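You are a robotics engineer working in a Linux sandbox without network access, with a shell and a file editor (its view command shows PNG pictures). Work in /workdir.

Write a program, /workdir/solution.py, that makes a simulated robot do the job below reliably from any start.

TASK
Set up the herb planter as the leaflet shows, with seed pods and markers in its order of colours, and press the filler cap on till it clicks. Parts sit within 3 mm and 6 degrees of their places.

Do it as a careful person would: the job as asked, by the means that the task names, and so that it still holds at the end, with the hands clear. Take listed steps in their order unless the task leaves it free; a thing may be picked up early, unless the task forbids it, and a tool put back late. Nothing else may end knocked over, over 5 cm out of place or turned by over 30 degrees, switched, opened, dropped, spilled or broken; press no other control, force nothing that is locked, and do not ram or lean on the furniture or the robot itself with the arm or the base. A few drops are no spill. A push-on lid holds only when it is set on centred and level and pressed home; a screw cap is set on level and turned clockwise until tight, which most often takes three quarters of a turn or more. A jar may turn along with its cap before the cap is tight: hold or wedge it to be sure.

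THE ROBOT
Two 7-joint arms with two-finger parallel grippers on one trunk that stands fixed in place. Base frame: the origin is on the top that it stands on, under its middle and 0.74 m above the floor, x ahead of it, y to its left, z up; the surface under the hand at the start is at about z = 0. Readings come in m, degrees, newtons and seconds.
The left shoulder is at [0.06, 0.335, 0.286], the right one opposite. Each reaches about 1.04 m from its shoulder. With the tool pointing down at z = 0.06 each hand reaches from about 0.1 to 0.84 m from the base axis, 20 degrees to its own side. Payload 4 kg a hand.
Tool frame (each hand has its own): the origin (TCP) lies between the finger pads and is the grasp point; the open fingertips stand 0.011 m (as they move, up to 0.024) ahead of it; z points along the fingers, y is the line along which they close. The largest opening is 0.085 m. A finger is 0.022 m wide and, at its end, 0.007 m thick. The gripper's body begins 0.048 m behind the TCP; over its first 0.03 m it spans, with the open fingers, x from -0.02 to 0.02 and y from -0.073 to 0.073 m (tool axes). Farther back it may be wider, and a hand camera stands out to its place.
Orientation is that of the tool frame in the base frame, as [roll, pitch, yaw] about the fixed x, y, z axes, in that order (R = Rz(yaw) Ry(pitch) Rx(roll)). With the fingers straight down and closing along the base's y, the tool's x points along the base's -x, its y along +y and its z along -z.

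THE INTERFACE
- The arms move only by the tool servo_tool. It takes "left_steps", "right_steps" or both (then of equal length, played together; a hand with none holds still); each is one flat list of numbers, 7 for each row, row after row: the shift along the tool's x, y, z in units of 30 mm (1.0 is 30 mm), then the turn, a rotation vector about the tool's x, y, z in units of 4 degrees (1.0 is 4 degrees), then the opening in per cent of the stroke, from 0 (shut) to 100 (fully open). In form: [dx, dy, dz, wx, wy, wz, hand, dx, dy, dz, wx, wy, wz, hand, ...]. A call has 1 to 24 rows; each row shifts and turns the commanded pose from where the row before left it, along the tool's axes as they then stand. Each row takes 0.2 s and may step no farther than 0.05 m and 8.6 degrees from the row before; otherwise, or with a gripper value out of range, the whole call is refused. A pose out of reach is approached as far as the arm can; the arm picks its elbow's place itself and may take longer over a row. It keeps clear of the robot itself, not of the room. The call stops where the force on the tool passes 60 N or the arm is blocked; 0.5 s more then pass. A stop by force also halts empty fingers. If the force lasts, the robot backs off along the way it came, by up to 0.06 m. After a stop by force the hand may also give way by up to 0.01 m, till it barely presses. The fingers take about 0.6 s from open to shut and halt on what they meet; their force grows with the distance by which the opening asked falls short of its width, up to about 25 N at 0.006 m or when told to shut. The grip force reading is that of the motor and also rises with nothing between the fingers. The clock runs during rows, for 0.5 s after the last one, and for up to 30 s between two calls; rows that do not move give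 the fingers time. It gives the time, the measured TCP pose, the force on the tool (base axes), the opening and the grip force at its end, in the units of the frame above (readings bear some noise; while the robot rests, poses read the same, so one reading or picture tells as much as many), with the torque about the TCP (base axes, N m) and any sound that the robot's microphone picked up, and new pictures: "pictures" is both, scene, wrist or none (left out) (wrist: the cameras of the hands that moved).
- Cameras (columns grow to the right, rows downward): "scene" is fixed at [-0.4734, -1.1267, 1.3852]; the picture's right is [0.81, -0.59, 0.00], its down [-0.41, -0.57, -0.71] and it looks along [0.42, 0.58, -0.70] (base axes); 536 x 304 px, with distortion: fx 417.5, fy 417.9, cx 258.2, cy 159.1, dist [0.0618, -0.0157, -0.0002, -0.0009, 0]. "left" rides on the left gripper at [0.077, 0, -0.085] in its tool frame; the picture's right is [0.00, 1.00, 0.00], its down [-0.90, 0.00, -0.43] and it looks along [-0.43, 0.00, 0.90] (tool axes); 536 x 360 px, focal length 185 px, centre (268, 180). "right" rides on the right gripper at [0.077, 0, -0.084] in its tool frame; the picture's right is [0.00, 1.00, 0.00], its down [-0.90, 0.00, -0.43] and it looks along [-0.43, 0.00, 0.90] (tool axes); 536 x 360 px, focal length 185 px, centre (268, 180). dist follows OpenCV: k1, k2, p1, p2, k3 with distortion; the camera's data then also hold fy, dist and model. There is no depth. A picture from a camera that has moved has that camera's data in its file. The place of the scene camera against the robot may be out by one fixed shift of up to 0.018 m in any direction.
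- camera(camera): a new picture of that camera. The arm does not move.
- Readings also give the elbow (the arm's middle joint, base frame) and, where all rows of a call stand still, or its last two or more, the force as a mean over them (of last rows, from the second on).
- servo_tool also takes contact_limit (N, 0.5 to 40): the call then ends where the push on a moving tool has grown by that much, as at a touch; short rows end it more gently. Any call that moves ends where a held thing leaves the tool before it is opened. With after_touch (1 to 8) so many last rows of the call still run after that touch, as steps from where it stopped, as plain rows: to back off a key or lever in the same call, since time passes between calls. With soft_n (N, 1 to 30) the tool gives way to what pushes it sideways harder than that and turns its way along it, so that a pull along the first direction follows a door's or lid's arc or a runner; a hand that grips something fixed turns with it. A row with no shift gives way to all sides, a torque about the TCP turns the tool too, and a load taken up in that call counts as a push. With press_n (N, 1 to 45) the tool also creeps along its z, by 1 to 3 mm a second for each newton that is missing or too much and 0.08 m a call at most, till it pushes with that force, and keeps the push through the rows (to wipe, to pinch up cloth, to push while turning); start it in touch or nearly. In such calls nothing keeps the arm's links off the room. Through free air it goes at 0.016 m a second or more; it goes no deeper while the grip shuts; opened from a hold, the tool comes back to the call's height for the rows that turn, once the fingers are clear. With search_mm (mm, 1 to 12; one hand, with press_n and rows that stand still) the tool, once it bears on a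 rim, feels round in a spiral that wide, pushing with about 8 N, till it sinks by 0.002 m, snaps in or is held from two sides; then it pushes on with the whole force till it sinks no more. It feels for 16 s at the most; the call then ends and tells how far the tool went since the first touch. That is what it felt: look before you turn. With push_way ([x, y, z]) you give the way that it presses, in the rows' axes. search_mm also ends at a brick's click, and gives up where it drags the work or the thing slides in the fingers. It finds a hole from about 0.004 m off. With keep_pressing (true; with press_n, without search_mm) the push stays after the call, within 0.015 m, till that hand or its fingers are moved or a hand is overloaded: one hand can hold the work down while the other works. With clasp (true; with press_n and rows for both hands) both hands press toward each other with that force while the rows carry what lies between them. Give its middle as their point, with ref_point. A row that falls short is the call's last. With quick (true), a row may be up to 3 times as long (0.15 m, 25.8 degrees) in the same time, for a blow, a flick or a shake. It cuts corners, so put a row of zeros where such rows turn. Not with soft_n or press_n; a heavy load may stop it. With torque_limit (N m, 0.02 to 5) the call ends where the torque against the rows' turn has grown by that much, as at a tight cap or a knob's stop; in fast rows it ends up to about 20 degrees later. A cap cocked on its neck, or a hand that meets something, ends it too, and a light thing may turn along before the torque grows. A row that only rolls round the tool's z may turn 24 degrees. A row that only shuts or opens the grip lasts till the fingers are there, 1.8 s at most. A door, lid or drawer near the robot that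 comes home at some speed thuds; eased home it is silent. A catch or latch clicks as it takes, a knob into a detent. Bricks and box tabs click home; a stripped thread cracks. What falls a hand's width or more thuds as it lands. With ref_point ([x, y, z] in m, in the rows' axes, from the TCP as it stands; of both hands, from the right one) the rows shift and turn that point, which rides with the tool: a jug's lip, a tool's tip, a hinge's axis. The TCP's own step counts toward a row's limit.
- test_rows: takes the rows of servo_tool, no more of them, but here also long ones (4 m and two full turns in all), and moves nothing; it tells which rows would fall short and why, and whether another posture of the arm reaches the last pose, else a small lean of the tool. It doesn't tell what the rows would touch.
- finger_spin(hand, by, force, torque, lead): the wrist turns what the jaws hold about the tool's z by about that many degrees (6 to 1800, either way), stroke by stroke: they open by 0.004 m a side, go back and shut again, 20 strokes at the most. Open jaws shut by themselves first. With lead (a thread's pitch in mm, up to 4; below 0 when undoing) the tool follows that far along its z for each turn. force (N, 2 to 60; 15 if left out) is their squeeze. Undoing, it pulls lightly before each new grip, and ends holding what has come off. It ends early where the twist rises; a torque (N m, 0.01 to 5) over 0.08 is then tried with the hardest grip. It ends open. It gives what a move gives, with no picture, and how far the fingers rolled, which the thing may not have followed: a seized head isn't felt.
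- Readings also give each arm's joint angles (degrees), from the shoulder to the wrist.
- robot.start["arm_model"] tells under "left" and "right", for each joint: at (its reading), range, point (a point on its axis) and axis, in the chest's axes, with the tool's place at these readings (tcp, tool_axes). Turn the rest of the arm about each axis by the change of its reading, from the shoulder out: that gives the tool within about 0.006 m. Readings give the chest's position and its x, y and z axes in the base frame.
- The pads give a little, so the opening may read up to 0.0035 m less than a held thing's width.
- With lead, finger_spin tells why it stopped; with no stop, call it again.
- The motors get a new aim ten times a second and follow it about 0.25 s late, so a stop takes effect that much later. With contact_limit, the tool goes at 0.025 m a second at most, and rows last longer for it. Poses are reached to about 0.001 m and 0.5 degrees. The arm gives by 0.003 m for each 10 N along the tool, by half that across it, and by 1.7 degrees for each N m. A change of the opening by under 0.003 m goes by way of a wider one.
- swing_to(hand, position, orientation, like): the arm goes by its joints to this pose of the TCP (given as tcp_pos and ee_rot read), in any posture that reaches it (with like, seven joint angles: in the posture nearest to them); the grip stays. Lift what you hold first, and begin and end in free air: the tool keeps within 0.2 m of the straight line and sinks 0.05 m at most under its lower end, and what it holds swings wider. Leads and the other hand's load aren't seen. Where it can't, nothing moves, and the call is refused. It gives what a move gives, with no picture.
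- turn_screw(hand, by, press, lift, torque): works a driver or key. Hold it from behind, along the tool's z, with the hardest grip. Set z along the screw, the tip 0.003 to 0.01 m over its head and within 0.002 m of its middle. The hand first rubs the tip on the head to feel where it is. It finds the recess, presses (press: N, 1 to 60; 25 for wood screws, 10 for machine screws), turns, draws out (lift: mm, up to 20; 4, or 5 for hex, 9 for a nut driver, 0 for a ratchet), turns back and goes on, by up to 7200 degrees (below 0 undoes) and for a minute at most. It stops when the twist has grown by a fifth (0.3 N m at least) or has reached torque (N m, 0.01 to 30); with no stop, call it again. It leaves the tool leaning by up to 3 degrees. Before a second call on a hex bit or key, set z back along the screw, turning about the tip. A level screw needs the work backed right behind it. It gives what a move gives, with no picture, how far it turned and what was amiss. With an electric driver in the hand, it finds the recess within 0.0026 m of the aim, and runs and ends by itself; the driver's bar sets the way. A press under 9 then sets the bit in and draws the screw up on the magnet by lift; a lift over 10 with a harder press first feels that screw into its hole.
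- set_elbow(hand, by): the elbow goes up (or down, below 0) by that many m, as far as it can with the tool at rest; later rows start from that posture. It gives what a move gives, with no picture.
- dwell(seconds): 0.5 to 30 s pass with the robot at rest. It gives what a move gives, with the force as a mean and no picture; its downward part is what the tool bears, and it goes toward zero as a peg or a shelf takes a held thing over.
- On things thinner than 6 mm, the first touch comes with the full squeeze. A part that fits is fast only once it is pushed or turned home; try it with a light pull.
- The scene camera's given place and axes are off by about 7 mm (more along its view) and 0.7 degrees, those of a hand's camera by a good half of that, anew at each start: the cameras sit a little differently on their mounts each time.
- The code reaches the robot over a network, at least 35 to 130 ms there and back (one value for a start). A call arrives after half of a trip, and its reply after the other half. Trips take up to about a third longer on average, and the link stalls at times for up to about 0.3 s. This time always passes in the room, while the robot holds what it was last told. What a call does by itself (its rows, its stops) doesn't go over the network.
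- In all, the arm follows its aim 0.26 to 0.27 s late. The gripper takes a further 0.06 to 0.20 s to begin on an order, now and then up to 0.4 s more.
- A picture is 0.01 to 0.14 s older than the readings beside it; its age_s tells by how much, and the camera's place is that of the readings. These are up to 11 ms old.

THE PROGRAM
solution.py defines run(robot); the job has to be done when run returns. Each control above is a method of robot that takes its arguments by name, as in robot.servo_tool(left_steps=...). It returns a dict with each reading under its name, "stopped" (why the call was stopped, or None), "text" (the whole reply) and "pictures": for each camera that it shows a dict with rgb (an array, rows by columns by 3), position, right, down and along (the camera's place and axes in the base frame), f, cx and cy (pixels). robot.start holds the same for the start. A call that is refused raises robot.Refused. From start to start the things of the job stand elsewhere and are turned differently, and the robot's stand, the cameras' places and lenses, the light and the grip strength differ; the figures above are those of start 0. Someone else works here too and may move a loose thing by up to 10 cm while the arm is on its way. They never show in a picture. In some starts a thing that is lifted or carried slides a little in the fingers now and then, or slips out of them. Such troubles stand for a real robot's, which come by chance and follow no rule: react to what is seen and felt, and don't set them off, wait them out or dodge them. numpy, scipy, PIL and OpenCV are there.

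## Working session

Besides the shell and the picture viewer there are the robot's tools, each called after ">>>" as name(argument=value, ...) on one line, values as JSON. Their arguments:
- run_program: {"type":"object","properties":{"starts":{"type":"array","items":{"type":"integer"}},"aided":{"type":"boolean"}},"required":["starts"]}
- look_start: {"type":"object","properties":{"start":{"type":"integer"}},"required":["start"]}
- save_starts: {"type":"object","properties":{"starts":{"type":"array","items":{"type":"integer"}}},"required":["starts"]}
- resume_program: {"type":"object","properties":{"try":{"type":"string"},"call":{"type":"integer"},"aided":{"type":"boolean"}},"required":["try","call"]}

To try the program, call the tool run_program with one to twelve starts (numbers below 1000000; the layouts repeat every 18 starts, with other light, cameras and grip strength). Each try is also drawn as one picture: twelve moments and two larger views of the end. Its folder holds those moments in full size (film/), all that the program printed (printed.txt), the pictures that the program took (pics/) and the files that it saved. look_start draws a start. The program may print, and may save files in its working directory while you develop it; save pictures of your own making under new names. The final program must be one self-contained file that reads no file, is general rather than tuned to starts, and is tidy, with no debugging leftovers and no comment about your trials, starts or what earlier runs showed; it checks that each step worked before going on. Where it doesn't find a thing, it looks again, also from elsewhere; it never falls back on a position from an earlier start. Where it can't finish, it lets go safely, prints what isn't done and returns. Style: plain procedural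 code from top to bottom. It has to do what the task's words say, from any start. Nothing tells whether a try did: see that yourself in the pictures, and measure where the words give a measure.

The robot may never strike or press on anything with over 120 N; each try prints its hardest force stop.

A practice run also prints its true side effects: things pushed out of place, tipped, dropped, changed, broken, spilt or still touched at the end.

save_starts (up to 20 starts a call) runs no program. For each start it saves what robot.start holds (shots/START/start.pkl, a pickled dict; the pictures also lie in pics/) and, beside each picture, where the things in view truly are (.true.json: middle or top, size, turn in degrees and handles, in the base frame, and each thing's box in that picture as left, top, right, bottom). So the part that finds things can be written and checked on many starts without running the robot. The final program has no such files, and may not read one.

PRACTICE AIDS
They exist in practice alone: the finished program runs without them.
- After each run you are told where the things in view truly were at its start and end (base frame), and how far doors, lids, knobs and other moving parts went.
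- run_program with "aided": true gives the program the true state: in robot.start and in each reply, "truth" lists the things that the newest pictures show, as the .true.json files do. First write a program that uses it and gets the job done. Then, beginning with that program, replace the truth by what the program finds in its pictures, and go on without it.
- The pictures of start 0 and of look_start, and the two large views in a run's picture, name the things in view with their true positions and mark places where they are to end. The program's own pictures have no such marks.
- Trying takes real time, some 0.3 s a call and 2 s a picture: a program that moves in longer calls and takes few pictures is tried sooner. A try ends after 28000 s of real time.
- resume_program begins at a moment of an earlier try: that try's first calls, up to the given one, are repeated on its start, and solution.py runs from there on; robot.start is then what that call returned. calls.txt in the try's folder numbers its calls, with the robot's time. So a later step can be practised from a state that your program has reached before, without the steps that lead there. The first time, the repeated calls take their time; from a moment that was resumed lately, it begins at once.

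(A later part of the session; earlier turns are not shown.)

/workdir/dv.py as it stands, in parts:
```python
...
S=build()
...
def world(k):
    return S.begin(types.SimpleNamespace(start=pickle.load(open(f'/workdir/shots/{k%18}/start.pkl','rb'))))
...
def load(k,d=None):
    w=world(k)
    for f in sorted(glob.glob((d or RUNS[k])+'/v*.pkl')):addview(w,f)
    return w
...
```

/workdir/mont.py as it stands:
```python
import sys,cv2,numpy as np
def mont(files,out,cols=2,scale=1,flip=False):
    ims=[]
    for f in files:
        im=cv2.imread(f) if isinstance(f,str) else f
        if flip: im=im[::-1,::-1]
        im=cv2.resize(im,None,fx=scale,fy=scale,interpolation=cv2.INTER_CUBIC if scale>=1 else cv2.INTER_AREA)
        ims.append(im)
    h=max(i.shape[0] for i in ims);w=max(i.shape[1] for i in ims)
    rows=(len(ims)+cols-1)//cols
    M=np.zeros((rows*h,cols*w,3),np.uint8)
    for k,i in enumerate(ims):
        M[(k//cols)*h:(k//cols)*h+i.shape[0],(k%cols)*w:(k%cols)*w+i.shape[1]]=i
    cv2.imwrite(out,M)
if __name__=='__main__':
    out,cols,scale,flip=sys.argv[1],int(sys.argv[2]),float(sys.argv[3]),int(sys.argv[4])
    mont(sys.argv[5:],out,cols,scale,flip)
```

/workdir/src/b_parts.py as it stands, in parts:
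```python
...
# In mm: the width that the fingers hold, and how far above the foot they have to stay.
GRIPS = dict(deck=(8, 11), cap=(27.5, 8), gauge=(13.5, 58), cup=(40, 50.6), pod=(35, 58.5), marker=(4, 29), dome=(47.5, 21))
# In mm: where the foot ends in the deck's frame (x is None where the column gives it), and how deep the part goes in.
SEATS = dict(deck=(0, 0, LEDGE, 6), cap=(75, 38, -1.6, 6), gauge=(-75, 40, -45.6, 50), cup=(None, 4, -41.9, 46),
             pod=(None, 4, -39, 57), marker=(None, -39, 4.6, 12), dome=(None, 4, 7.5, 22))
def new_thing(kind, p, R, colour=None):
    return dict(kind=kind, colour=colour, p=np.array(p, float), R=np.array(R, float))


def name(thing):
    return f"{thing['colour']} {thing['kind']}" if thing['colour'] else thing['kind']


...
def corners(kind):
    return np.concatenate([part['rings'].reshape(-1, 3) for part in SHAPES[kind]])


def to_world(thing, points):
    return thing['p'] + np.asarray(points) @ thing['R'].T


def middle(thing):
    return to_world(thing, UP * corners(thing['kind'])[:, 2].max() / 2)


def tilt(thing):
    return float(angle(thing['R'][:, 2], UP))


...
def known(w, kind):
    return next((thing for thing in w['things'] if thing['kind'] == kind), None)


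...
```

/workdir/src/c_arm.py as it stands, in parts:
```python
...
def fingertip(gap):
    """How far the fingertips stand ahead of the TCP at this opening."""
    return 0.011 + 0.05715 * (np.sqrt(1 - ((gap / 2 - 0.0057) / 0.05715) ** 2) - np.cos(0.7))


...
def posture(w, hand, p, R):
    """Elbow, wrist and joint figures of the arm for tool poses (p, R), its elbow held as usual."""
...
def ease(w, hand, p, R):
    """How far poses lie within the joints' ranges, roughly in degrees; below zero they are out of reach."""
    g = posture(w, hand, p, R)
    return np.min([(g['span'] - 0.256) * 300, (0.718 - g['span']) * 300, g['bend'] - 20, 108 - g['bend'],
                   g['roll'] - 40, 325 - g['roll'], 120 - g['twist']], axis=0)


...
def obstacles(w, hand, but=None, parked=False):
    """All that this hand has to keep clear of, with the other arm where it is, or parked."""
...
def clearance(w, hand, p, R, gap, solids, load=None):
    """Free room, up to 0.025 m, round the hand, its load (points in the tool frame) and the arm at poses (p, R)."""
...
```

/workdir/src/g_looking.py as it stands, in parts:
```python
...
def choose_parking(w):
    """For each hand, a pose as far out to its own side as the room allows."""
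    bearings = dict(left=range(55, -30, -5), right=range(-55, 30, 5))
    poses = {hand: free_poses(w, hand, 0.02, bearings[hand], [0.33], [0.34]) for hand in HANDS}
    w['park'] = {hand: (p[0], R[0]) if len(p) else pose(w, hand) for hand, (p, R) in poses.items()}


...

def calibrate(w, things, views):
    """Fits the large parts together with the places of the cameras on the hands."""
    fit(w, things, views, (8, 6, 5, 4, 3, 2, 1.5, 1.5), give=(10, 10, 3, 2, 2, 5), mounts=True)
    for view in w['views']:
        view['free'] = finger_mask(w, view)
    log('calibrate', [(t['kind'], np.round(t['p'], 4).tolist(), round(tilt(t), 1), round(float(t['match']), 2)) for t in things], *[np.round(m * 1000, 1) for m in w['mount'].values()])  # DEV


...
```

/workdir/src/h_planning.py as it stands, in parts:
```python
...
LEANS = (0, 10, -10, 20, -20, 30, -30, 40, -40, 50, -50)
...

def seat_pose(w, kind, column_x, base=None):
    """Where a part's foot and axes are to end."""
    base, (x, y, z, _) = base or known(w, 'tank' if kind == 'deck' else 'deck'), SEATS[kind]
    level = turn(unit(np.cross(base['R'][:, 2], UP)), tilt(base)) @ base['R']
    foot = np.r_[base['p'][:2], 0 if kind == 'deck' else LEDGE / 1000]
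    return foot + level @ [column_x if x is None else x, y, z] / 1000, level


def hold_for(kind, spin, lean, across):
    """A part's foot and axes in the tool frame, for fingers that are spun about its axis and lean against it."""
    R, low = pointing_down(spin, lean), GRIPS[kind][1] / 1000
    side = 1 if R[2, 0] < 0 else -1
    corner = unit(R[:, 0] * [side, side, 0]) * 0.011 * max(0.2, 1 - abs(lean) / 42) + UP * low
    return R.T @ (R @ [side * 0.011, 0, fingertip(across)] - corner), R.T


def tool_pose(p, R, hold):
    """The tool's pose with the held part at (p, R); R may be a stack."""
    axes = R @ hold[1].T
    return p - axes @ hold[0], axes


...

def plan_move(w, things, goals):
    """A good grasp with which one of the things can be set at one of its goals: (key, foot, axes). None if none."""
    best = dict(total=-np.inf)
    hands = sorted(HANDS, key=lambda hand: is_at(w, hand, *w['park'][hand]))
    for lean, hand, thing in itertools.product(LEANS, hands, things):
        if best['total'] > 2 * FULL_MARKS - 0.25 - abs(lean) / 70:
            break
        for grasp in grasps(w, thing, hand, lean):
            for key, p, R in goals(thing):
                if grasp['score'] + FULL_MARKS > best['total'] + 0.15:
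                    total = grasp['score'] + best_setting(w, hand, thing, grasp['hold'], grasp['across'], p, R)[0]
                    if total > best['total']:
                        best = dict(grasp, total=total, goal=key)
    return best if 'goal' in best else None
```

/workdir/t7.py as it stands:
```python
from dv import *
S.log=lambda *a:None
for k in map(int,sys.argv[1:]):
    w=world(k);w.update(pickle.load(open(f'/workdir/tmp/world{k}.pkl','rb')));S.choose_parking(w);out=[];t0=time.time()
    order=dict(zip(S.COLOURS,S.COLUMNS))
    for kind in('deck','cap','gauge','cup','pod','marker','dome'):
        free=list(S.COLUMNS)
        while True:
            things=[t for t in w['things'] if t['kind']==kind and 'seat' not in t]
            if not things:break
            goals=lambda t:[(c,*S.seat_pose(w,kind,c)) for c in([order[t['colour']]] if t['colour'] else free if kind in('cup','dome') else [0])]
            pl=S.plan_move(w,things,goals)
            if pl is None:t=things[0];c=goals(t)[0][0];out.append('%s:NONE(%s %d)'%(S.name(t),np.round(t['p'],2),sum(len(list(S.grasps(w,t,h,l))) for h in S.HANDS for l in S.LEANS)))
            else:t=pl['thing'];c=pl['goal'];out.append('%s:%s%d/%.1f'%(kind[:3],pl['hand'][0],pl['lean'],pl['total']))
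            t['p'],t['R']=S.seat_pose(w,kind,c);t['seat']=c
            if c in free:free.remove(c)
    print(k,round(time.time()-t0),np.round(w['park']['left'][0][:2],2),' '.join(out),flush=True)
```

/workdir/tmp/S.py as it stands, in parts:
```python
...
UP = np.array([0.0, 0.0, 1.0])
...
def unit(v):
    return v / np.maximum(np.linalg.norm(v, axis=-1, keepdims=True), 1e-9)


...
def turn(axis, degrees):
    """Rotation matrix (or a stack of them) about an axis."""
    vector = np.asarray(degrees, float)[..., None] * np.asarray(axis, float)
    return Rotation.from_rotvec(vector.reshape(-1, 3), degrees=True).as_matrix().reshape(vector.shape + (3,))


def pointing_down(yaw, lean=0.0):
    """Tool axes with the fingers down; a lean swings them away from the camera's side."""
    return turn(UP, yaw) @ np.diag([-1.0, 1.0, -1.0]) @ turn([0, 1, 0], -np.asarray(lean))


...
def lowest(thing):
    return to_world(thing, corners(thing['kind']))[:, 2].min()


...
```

```bash
cd /workdir; python - <<'E'
s=open('/workdir/src/h_planning.py').read()
a=s.index("def hold_for(");b=s.index("def tool_pose")
s=s[:a]+'''def hold_for(thing, spin, lean, across):
    """A part's foot and axes in the tool frame, for fingers that are spun about its axis and lean against it.

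    The pads' corner nearest to the foot stays above the part's limit, and off its axis by so much that the pads
    get a long hold and, where the part lies, keep off the table.
    """
    R, low, slope = pointing_down(spin, lean), GRIPS[thing['kind']][1] / 1000, np.radians(abs(lean))
    off, top = max(0.011 * (1 - abs(lean) / 45), -0.006), corners(thing['kind'])[:, 2].max()
    if 45 < tilt(thing) < 135 and abs(lean) < 80:
        above_floor = to_world(thing, UP * top)[2] - lowest(thing)
        off = max(off, 0.022 * np.cos(slope) - above_floor + 0.0012)
        low = min(low, top - 0.007 - off * np.tan(slope))
    side = 1 if lean <= 0 else -1
    corner = -side * turn(UP, spin)[:, 0] * off + UP * low
    return R.T @ (R @ [side * 0.011, 0, fingertip(across)] - corner), R.T


'''+s[b:]
s=s.replace("hold_for(kind, spin, lean, across)","hold_for(thing, spin, lean, across)")
s=s.replace("def plan_move(w, things, goals):","def plan_move(w, things, goals, leans=LEANS):").replace("itertools.product(LEANS, hands, things)","itertools.product(leans, hands, things)")
open('/workdir/src/h_planning.py','w').write(s)
s=open('/workdir/src/b_parts.py').read()
s=s.replace("cap=(27.5, 8)","cap=(27.5, 8.7)")
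open('/workdir/src/b_parts.py','w').write(s)
s=open('/workdir/src/g_looking.py').read()
s=s.replace("""    for view in w['views']:
        view['free']""","""    level(known(w, 'tank'), 0)
    for view in w['views']:
        view['free']""")
s=s.replace("def calibrate(",'''def level(thing, z):
    thing['p'], thing['R'] = np.r_[middle(thing)[:2], z], turn(unit(np.cross(thing['R'][:, 2], UP)), tilt(thing)) @ thing['R']


def calibrate(''')
open('/workdir/src/g_looking.py','w').write(s)
s=open('/workdir/src/h_planning.py').read()
a=s.index("def seat_pose(");b=s.index("def hold_for")
s=s[:a]+'''def seat_pose(base, kind, column_x):
    """Where a part's foot and axes are to end on its base: the tank for the deck, the deck for the others."""
    x, y, z, _ = SEATS[kind]
    return to_world(base, np.divide([column_x if x is None else x, y, z], 1000)), base['R'].copy()


def base_of(w, kind):
    return known(w, 'tank' if kind == 'deck' else 'deck')


'''+s[b:]
open('/workdir/src/h_planning.py','w').write(s)
E
sed -i "s/S.seat_pose(w,kind,c)/S.seat_pose(S.base_of(w,kind),kind,c)/g; s/S.choose_parking(w);/S.choose_parking(w);S.level(w['things'][0],0);/" t7.py
cat > t8.py <<'E'
from dv import *
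S.log=lambda *a:None
def why(w,hand,p,R,gap,solids):
    g=S.posture(w,hand,p,R);return 'span %.2f bend %.0f roll %.0f twist %.0f ease %.0f room %.1f'%(g['span'],g['bend'],g['roll'],g['twist'],S.ease(w,hand,p,R),1000*S.clearance(w,hand,p[None],R[None],gap,solids)[0])
t=S.new_thing('cup',[0,0,0],np.eye(3))
for lean in(0,20,-20,50,-50):
    h=S.hold_for(t,0,lean,0.04);p,R=S.tool_pose(t['p'],t['R'],h);print(lean,[np.round((p+R@[s*0.011,0,S.fingertip(0.04)])*1000,1) for s in(1,-1)],R[:,2])
for k,nm,hand in((10,'deck','left'),(9,'cap','left'),(12,'yellow pod','right'),(10,'cup','left')):
    w=world(k);w.update(pickle.load(open(f'/workdir/tmp/world{k}.pkl','rb')));S.choose_parking(w);S.level(w['things'][0],0)
    t=max([t for t in w['things'] if S.name(t)==nm],key=S.tilt);print(k,nm,t['p'],t['R'][:,2]);sol=S.obstacles(w,hand,t,True)
    for lean in((0,) if nm=='deck' else(50,-50,70,-70)):
        for spin in(90,270):
            hold=S.hold_for(t,spin,lean,S.GRIPS[t['kind']][0]/1000);p,R=S.tool_pose(t['p'],t['R'],hold)
            if R[2,2]>-0.3:continue
            print(' ',lean,spin,why(w,hand,p,R,S.GRIPS[t['kind']][0]/1000,sol))
            if nm=='deck':print('     set',why(w,hand,*S.tool_pose(*S.seat_pose(w['things'][0],'deck',0),hold),0.01,sol))
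E
python t8.py
```

```text
0 [array([-11. ,   0. ,  50.6]), array([11. ,  0. , 50.6])] [ 0.  0. -1.]
20 [array([-14.6,   0. ,  43.1]), array([ 6.1,  0. , 50.6])] [ 0.342   0.     -0.9397]
-20 [array([-6.1,  0. , 50.6]), array([14.6,  0. , 43.1])] [-0.342   0.     -0.9397]
50 [array([-15.4,   0. ,  33.7]), array([-1.2,  0. , 50.6])] [ 0.766   0.     -0.6428]
-50 [array([ 1.2,  0. , 50.6]), array([15.4,  0. , 33.7])] [-0.766   0.     -0.6428]
10 deck [0.3297 0.4515 0.0088] [-0.0022 -0.0057  1.    ]
  0 90 span 0.30 bend 27 roll 196 twist 52 ease 7 room 19.7
     set span 0.34 bend 38 roll 341 twist 35 ease -16 room 5.3
  0 270 span 0.30 bend 27 roll 16 twist 52 ease -24 room 19.7
     set span 0.34 bend 38 roll 161 twist 35 ease 18 room 5.3
9 cap [0.189  0.2671 0.0135] [ 0.4338  0.901  -0.    ]
  50 270 span 0.26 bend 51 roll 330 twist 54 ease -5 room -12.5
  -50 90 span 0.26 bend 51 roll 150 twist 54 ease 0 room -12.5
  70 270 span 0.19 bend 36 roll 326 twist 74 ease -21 room 15.4
  -70 90 span 0.19 bend 36 roll 146 twist 74 ease -21 room 15.4
12 yellow pod [ 0.5242 -0.4335  0.0122] [ 0.9924 -0.0163  0.1219]
  50 270 span 0.70 bend 105 roll 10 twist 3 ease -30 room -66.2
  -50 90 span 0.70 bend 105 roll 190 twist 3 ease 3 room -66.2
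  70 270 span 0.60 bend 68 roll 11 twist 0 ease -29 room -16.1
  -70 90 span 0.60 bend 68 roll 191 twist 0 ease 35 room -16.1
10 cup [0.1995 0.0361 0.0141] [-0.978  -0.0196  0.2079]
  50 270 span 0.30 bend 16 roll 301 twist 23 ease -4 room 1.2
  -50 90 span 0.30 bend 16 roll 121 twist 23 ease -4 room -28.2
  70 270 span 0.30 bend 21 roll 216 twist 42 ease 1 room 18.7
  -70 90 span 0.30 bend 21 roll 36 twist 42 ease -4 room -1.4
```

```bash
cd /workdir && ls -la . src tmp | head -120 && wc -l src/*.py
```

```text
.:
total 132
drwxr-xr-x  8 agent agent  4096 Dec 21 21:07 .
drwxr-xr-x 22 root  root   4096 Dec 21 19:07 ..
-rw-r--r--  1 agent agent  2351 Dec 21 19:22 ba0.py
-rw-r--r--  1 agent agent  1516 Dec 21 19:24 ba1.py
-rw-r--r--  1 agent agent  3422 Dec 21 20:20 ba2.py
-rw-r--r--  1 agent agent   834 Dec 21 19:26 crops.py
-rw-r--r--  1 agent agent  3373 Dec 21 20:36 dv.py
-rw-r--r--  1 agent agent  2044 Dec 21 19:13 lib0.py
-rw-r--r--  1 agent agent  2046 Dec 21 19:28 lib1.py
-rw-r--r--  1 agent agent   760 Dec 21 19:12 mont.py
drwxr-xr-x  2 agent agent  4096 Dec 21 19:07 pics
drwxr-xr-x 26 agent agent  4096 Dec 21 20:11 runs
drwxr-xr-x 20 agent agent  4096 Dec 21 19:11 shots
-rw-r--r--  1 agent agent  1466 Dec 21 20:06 sim0.py
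-rw-r--r--  1 agent agent 18853 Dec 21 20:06 solution.py
drwxr-xr-x  2 agent agent  4096 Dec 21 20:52 src
drwxr-xr-x  3 agent agent  4096 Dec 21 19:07 start0
-rw-r--r--  1 agent agent   349 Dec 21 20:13 sv.py
-rw-r--r--  1 agent agent   659 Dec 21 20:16 t1.py
-rw-r--r--  1 agent agent   343 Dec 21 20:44 t2.py
-rw-r--r--  1 agent agent   344 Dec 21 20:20 t3.py
-rw-r--r--  1 agent agent   834 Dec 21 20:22 t4.py
-rw-r--r--  1 agent agent   480 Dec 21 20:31 t5.py
-rw-r--r--  1 agent agent  1057 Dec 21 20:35 t6.py
-rw-r--r--  1 agent agent  1208 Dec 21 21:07 t7.py
-rw-r--r--  1 agent agent  1285 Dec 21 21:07 t8.py
drwxr-xr-x  3 agent agent  4096 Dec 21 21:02 tmp
-rw-r--r--  1 agent agent  3742 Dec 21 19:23 v0.py

src:
total 104
drwxr-xr-x 2 agent agent  4096 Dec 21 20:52 .
drwxr-xr-x 8 agent agent  4096 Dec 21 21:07 ..
-rw-r--r-- 1 agent agent  3147 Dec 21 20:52 a_geometry.py
-rw-r--r-- 1 agent agent  4005 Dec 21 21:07 b_parts.py
-rw-r--r-- 1 agent agent 13858 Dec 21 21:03 c_arm.py
-rw-r--r-- 1 agent agent 11055 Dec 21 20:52 d_vision.py
-rw-r--r-- 1 agent agent  1065 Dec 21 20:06 dev.py
-rw-r--r-- 1 agent agent 10369 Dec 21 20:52 e_finding.py
-rw-r--r-- 1 agent agent  5334 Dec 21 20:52 f_room.py
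-rw-r--r-- 1 agent agent  8812 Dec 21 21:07 g_looking.py
-rw-r--r-- 1 agent agent  5752 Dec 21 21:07 h_planning.py
-rw-r--r-- 1 agent agent  5347 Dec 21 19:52 m0.py
-rw-r--r-- 1 agent agent  3438 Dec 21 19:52 t_phys.py
-rw-r--r-- 1 agent agent  1142 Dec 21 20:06 t_survey.py

tmp:
total 11760
drwxr-xr-x 3 agent agent    4096 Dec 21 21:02 .
drwxr-xr-x 8 agent agent    4096 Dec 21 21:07 ..
-rw-r--r-- 1 agent agent   63397 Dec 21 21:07 S.py
-rw-r--r-- 1 agent agent 2413184 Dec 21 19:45 a.png
-rw-r--r-- 1 agent agent    1927 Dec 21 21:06 a.txt
-rw-r--r-- 1 agent agent 3782199 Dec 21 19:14 b.png
-rw-r--r-- 1 agent agent    2053 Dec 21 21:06 b.txt
-rw-r--r-- 1 agent agent     534 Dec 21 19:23 ba_cam_0.pkl
-rw-r--r-- 1 agent agent     566 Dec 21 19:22 ba_cam_2.pkl
-rw-r--r-- 1 agent agent     534 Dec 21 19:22 ba_tcp_0.pkl
-rw-r--r-- 1 agent agent     745 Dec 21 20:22 cal0.pkl
-rw-r--r-- 1 agent agent     745 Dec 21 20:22 cal1.pkl
-rw-r--r-- 1 agent agent     745 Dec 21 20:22 cal10.pkl
-rw-r--r-- 1 agent agent     745 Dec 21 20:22 cal11.pkl
-rw-r--r-- 1 agent agent     745 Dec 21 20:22 cal12.pkl
-rw-r--r-- 1 agent agent     745 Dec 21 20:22 cal13.pkl
-rw-r--r-- 1 agent agent     745 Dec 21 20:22 cal14.pkl
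-rw-r--r-- 1 agent agent     745 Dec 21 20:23 cal15.pkl
-rw-r--r-- 1 agent agent     745 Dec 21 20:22 cal2.pkl
-rw-r--r-- 1 agent agent     745 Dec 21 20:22 cal3.pkl
-rw-r--r-- 1 agent agent     745 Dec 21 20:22 cal4.pkl
-rw-r--r-- 1 agent agent     745 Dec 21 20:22 cal5.pkl
-rw-r--r-- 1 agent agent     745 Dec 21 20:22 cal6.pkl
-rw-r--r-- 1 agent agent     745 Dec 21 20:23 cal7.pkl
-rw-r--r-- 1 agent agent     745 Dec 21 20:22 cal8.pkl
-rw-r--r-- 1 agent agent     745 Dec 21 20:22 cal9.pkl
drwxr-xr-x 2 agent agent    4096 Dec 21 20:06 cwd
-rw-r--r-- 1 agent agent 1251248 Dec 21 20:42 m.png
-rw-r--r-- 1 agent agent 1645342 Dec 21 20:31 m0.png
-rw-r--r-- 1 agent agent 2620400 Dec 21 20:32 m2.png
-rw-r--r-- 1 agent agent     293 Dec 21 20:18 mount0.pkl
-rw-r--r-- 1 agent agent   19740 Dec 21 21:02 prof
-rw-r--r-- 1 agent agent    6445 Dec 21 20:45 world0.pkl
-rw-r--r-- 1 agent agent    6446 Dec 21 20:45 world1.pkl
-rw-r--r-- 1 agent agent    6446 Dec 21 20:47 world10.pkl
-rw-r--r-- 1 agent agent    6446 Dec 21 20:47 world11.pkl
-rw-r--r-- 1 agent agent    6215 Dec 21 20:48 world12.pkl
-rw-r--r-- 1 agent agent    6443 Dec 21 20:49 world13.pkl
-rw-r--r-- 1 agent agent    6446 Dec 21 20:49 world14.pkl
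-rw-r--r-- 1 agent agent    6445 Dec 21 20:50 world15.pkl
-rw-r--r-- 1 agent agent    6444 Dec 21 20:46 world2.pkl
-rw-r--r-- 1 agent agent    6445 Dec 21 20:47 world3.pkl
-rw-r--r-- 1 agent agent    6447 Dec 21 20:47 world4.pkl
-rw-r--r-- 1 agent agent    6446 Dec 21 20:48 world5.pkl
-rw-r--r-- 1 agent agent    6447 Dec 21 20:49 world6.pkl
-rw-r--r-- 1 agent agent    6448 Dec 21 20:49 world7.pkl
-rw-r--r-- 1 agent agent    6444 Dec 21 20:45 world8.pkl
-rw-r--r-- 1 agent agent    6447 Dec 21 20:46 world9.pkl
   78 src/a_geometry.py
   92 src/b_parts.py
  302 src/c_arm.py
  201 src/d_vision.py
    9 src/dev.py
  200 src/e_finding.py
   95 src/f_room.py
  177 src/g_looking.py
  112 src/h_planning.py
   83 src/m0.py
   50 src/t_phys.py
   24 src/t_survey.py
 1423 total
```

```bash
cd /workdir && cat src/a_geometry.py src/dev.py src/b_parts.py
```

```text
"""Sets up the herb planter: deck, filler cap, float gauge, cups, seed pods, markers, domes."""
import itertools

import cv2
import numpy as np
from scipy import ndimage
from scipy.optimize import least_squares, minimize
from scipy.spatial.transform import Rotation

UP = np.array([0.0, 0.0, 1.0])
HANDS = ('left', 'right')
OPEN = 0.085


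# ---------------------------------------------------------------- geometry

def unit(v):
    return v / np.maximum(np.linalg.norm(v, axis=-1, keepdims=True), 1e-9)


def dot(a, b):
    return (a * b).sum(-1)


def angle(a, b):
    return np.degrees(np.arccos(np.clip(dot(unit(a), unit(b)), -1, 1)))


def turn(axis, degrees):
    """Rotation matrix (or a stack of them) about an axis."""
    vector = np.asarray(degrees, float)[..., None] * np.asarray(axis, float)
    return Rotation.from_rotvec(vector.reshape(-1, 3), degrees=True).as_matrix().reshape(vector.shape + (3,))


def pointing_down(yaw, lean=0.0):
    """Tool axes with the fingers down; a lean swings them away from the camera's side."""
    return turn(UP, yaw) @ np.diag([-1.0, 1.0, -1.0]) @ turn([0, 1, 0], -np.asarray(lean))


def piece(z0, z1, r0=0.0, r1=None, half=(0, 0), at=(0, 0), tone=None):
    """A convex piece, given in mm: a rectangle widened by radius r0 at height z0 and by r1 at z1."""
    r1 = r0 if r1 is None else r1
    a = (np.arange(32) + 0.5) * np.pi / 16
    out = np.c_[np.cos(a), np.sin(a)]
    rings = [np.c_[at + np.sign(out) * half + r * out * 1.003, np.full(32, z)] for z, r in ((z0, r0), (z1, r1))]
    return dict(rings=np.array(rings) / 1000, centre=np.r_[at, (z0 + z1) / 2] / 1000,
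                half=np.r_[half, (z1 - z0) / 2] / 1000, radius=max(r0, r1) / 1000, tone=tone)


def rod(a, b, radius):
    """A solid (centre, axes, half sizes, radius) round the line from a to b."""
    z = unit(b - a)
    x = unit(np.cross(z, [0.6, 0.8, 0.0]))
    return (a + b) / 2, np.c_[x, np.cross(z, x), z], np.array([0, 0, np.linalg.norm(b - a) / 2]), radius


def half_space(point, inward):
    """A solid that fills all behind a plane."""
    return rod(np.asarray(point, float), point - 2.0 * np.asarray(inward), 3.0)


def distance(solids, points, far=0.1):
    """Distance from each point to the nearest solid, below zero inside; at most `far`."""
    flat = points.reshape(-1, 3).astype(np.float32)
    best = np.full(len(flat), far, np.float32)
    low, high = flat.min(0, initial=9) - far, flat.max(0, initial=-9) + far
    for centre, axes, half, radius in solids:
        if (np.maximum(low - centre, centre - high) > abs(axes) @ (half + [radius, radius, 0])).any():
            continue
        q = np.abs(flat @ np.float32(axes) - np.float32(centre @ axes)) - np.float32(half)
        near = np.flatnonzero((q[:, 0] < radius + far) & (q[:, 1] < radius + far) & (q[:, 2] < far))
        x, y, z = q[near].T
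        side = np.hypot(np.maximum(x, 0), np.maximum(y, 0)) + np.minimum(np.maximum(x, y), 0) - radius
        away = np.hypot(np.maximum(side, 0), np.maximum(z, 0)) + np.minimum(np.maximum(side, z), 0)
        best[near] = np.minimum(best[near], away)
    return best.reshape(points.shape[:-1])


import pickle, time  # DEV
def log(*a):  # DEV
    print(*[np.round(x,4) if isinstance(x,(np.ndarray,float,np.floating)) else x for x in a])  # DEV
def trace(w,h,poses,options):  # DEV
    r=w['read'];p1,R1=pose(w,h);p,R=poses[-1]  # DEV
    print('   .',h[0],r['t'],'n',len(poses),'p',np.round(p1,3),'err',np.round((p1-p)*1000,1),np.round(np.degrees(Rotation.from_matrix(R.T@R1).magnitude()),1),'sw %.0f roll %.0f'%(swivel(w,h),posture(w,h,p1,R1)['roll']),'q7',r[h+'_joint angles'][6],'F',r[h+'_force'],'w',r[h+'_gripper_width'],{k:v for k,v in options.items() if k!='pictures'} or '',(r['stopped'] or '')[:90],{k:v for k,v in r.items() if not k.startswith(('left','right','chest','stopped')) and k not in('text','t','pictures','truth')} or '')  # DEV
def dump(w,h,reply):  # DEV
    w['n']=w.get('n',0)+1  # DEV
    pickle.dump({'hand':h,'rgb':reply['pictures'][h]['rgb'],'pic':{k:v for k,v in reply['pictures'][h].items() if k!='rgb'},'r':{k:v for k,v in reply.items() if k not in('pictures','text')},'mount':w['mount'][h]},open('v%03d.pkl'%w['n'],'wb'))  # DEV
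# ---------------------------------------------------------------- the parts

COLOURS = ('green', 'purple', 'yellow', 'red')
TINTS = ((-0.4, 0.8, -0.4), (0.1, -0.75, 0.65), (0.5, 0.3, -0.8), (0.8, -0.4, -0.4))
COLUMNS = (-108, -42, 42, 108)
DECK_TOP, LEDGE = 4.4, 60.4

# Each part is a few convex pieces round its z axis, from its foot up; 'own' is a pod's or marker's colour.
SHAPES = {
    'tank': [piece(0, 66.1, 3.6, 5.3, half=(140, 54.5), tone='tank')],
    'deck': [piece(DECK_TOP - 0.1, DECK_TOP, half=(140, 55), tone='white'), piece(DECK_TOP, 33, half=(4, 20))]
    + [piece(DECK_TOP, 16, half=(10, 5), at=(x, -39)) for x in COLUMNS],
    'cap': [piece(6, 18.6, 13.5, tone='blue'), piece(18.6, 20.5, 13.5, 12.1, tone='blue'), piece(0, 6, 9.5, tone='blue')],
    'gauge': [piece(53, 77.5, 6.6, tone='orange'), piece(77.5, 80.5, 6.6, 5, tone='orange'),
              piece(50, 53, 11, tone='white'), piece(0, 50, 6.8, 7, tone='white')],
    'cup': [piece(0, 46.3, 14, 20.2, tone='black'), piece(46.3, 49.4, 24.3, tone='black'),
            piece(49.4, 59.4, 19.7, tone='black')],
    'pod': [piece(44.5, 68, 17.7, tone='own'), piece(0, 44.5, 11.8, 17.6, tone='brown')],
    'marker': [piece(18.6, 42.2, half=(15.7, 1.9), tone='own'), piece(0, 18.6, half=(7, 2))],
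    'dome': [piece(0, 6.3, 24, tone='white'), piece(6.3, 35.5, 24, 22.8, tone='clear'),
             piece(35.5, 39, 22.8, 17, tone='clear')],
}
ROUND = ('cap', 'gauge', 'cup', 'pod', 'dome')
# Round holes through the first piece: x, y and radius.
HOLES = {'deck': [(x, 4, 21.2) for x in COLUMNS] + [(-75, 40, 7.55), (75, 38, 10.5)], 'dome': [(0, 0, 21.5)]}
# The tilt at which a part comes to lie when it has fallen over.
LYING = dict(cap=90, gauge=85.5, cup=78, pod=83, marker=90, dome=90)
# Heights that loose parts stand on: the table and the boards on it.
FLOORS = (0.0, 0.008)
# Nothing on the table is this high; the hands and what they hold travel above it.
CRUISE = 0.115
# In mm: the width that the fingers hold, and how far above the foot they have to stay.
GRIPS = dict(deck=(8, 11), cap=(27.5, 8.7), gauge=(13.5, 58), cup=(40, 50.6), pod=(35, 58.5), marker=(4, 29), dome=(47.5, 21))
# In mm: where the foot ends in the deck's frame (x is None where the column gives it), and how deep the part goes in.
SEATS = dict(deck=(0, 0, LEDGE, 6), cap=(75, 38, -1.6, 6), gauge=(-75, 40, -45.6, 50), cup=(None, 4, -41.9, 46),
             pod=(None, 4, -39, 57), marker=(None, -39, 4.6, 12), dome=(None, 4, 7.5, 22))


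def new_thing(kind, p, R, colour=None):
    return dict(kind=kind, colour=colour, p=np.array(p, float), R=np.array(R, float))


def name(thing):
    return f"{thing['colour']} {thing['kind']}" if thing['colour'] else thing['kind']


def tone_of(thing, part):
    return thing['colour'] if part['tone'] == 'own' else part['tone']


def corners(kind):
    return np.concatenate([part['rings'].reshape(-1, 3) for part in SHAPES[kind]])


def to_world(thing, points):
    return thing['p'] + np.asarray(points) @ thing['R'].T


def middle(thing):
    return to_world(thing, UP * corners(thing['kind'])[:, 2].max() / 2)


def tilt(thing):
    return float(angle(thing['R'][:, 2], UP))


def solids_of(thing):
    return [(to_world(thing, part['centre']), thing['R'], part['half'], part['radius'])
            for part in SHAPES[thing['kind']]]


def known(w, kind):
    return next((thing for thing in w['things'] if thing['kind'] == kind), None)


def forget(w, thing):
    w['things'] = [each for each in w['things'] if each is not thing]


def points_in_hand(kind, hold):
    """Points on a part in the tool frame, for a hold: the part's foot and axes in that frame."""
    points = corners(kind)[::3]
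    if kind == 'deck':
        points = np.array(list(itertools.product(np.linspace(-0.14, 0.14, 13), np.linspace(-0.055, 0.055, 5), [0])))
    return hold[0] + points @ hold[1].T


def load_points(w, hand):
    held = w['held'].get(hand)
    return points_in_hand(held['kind'], held['hold']) if held else None
```

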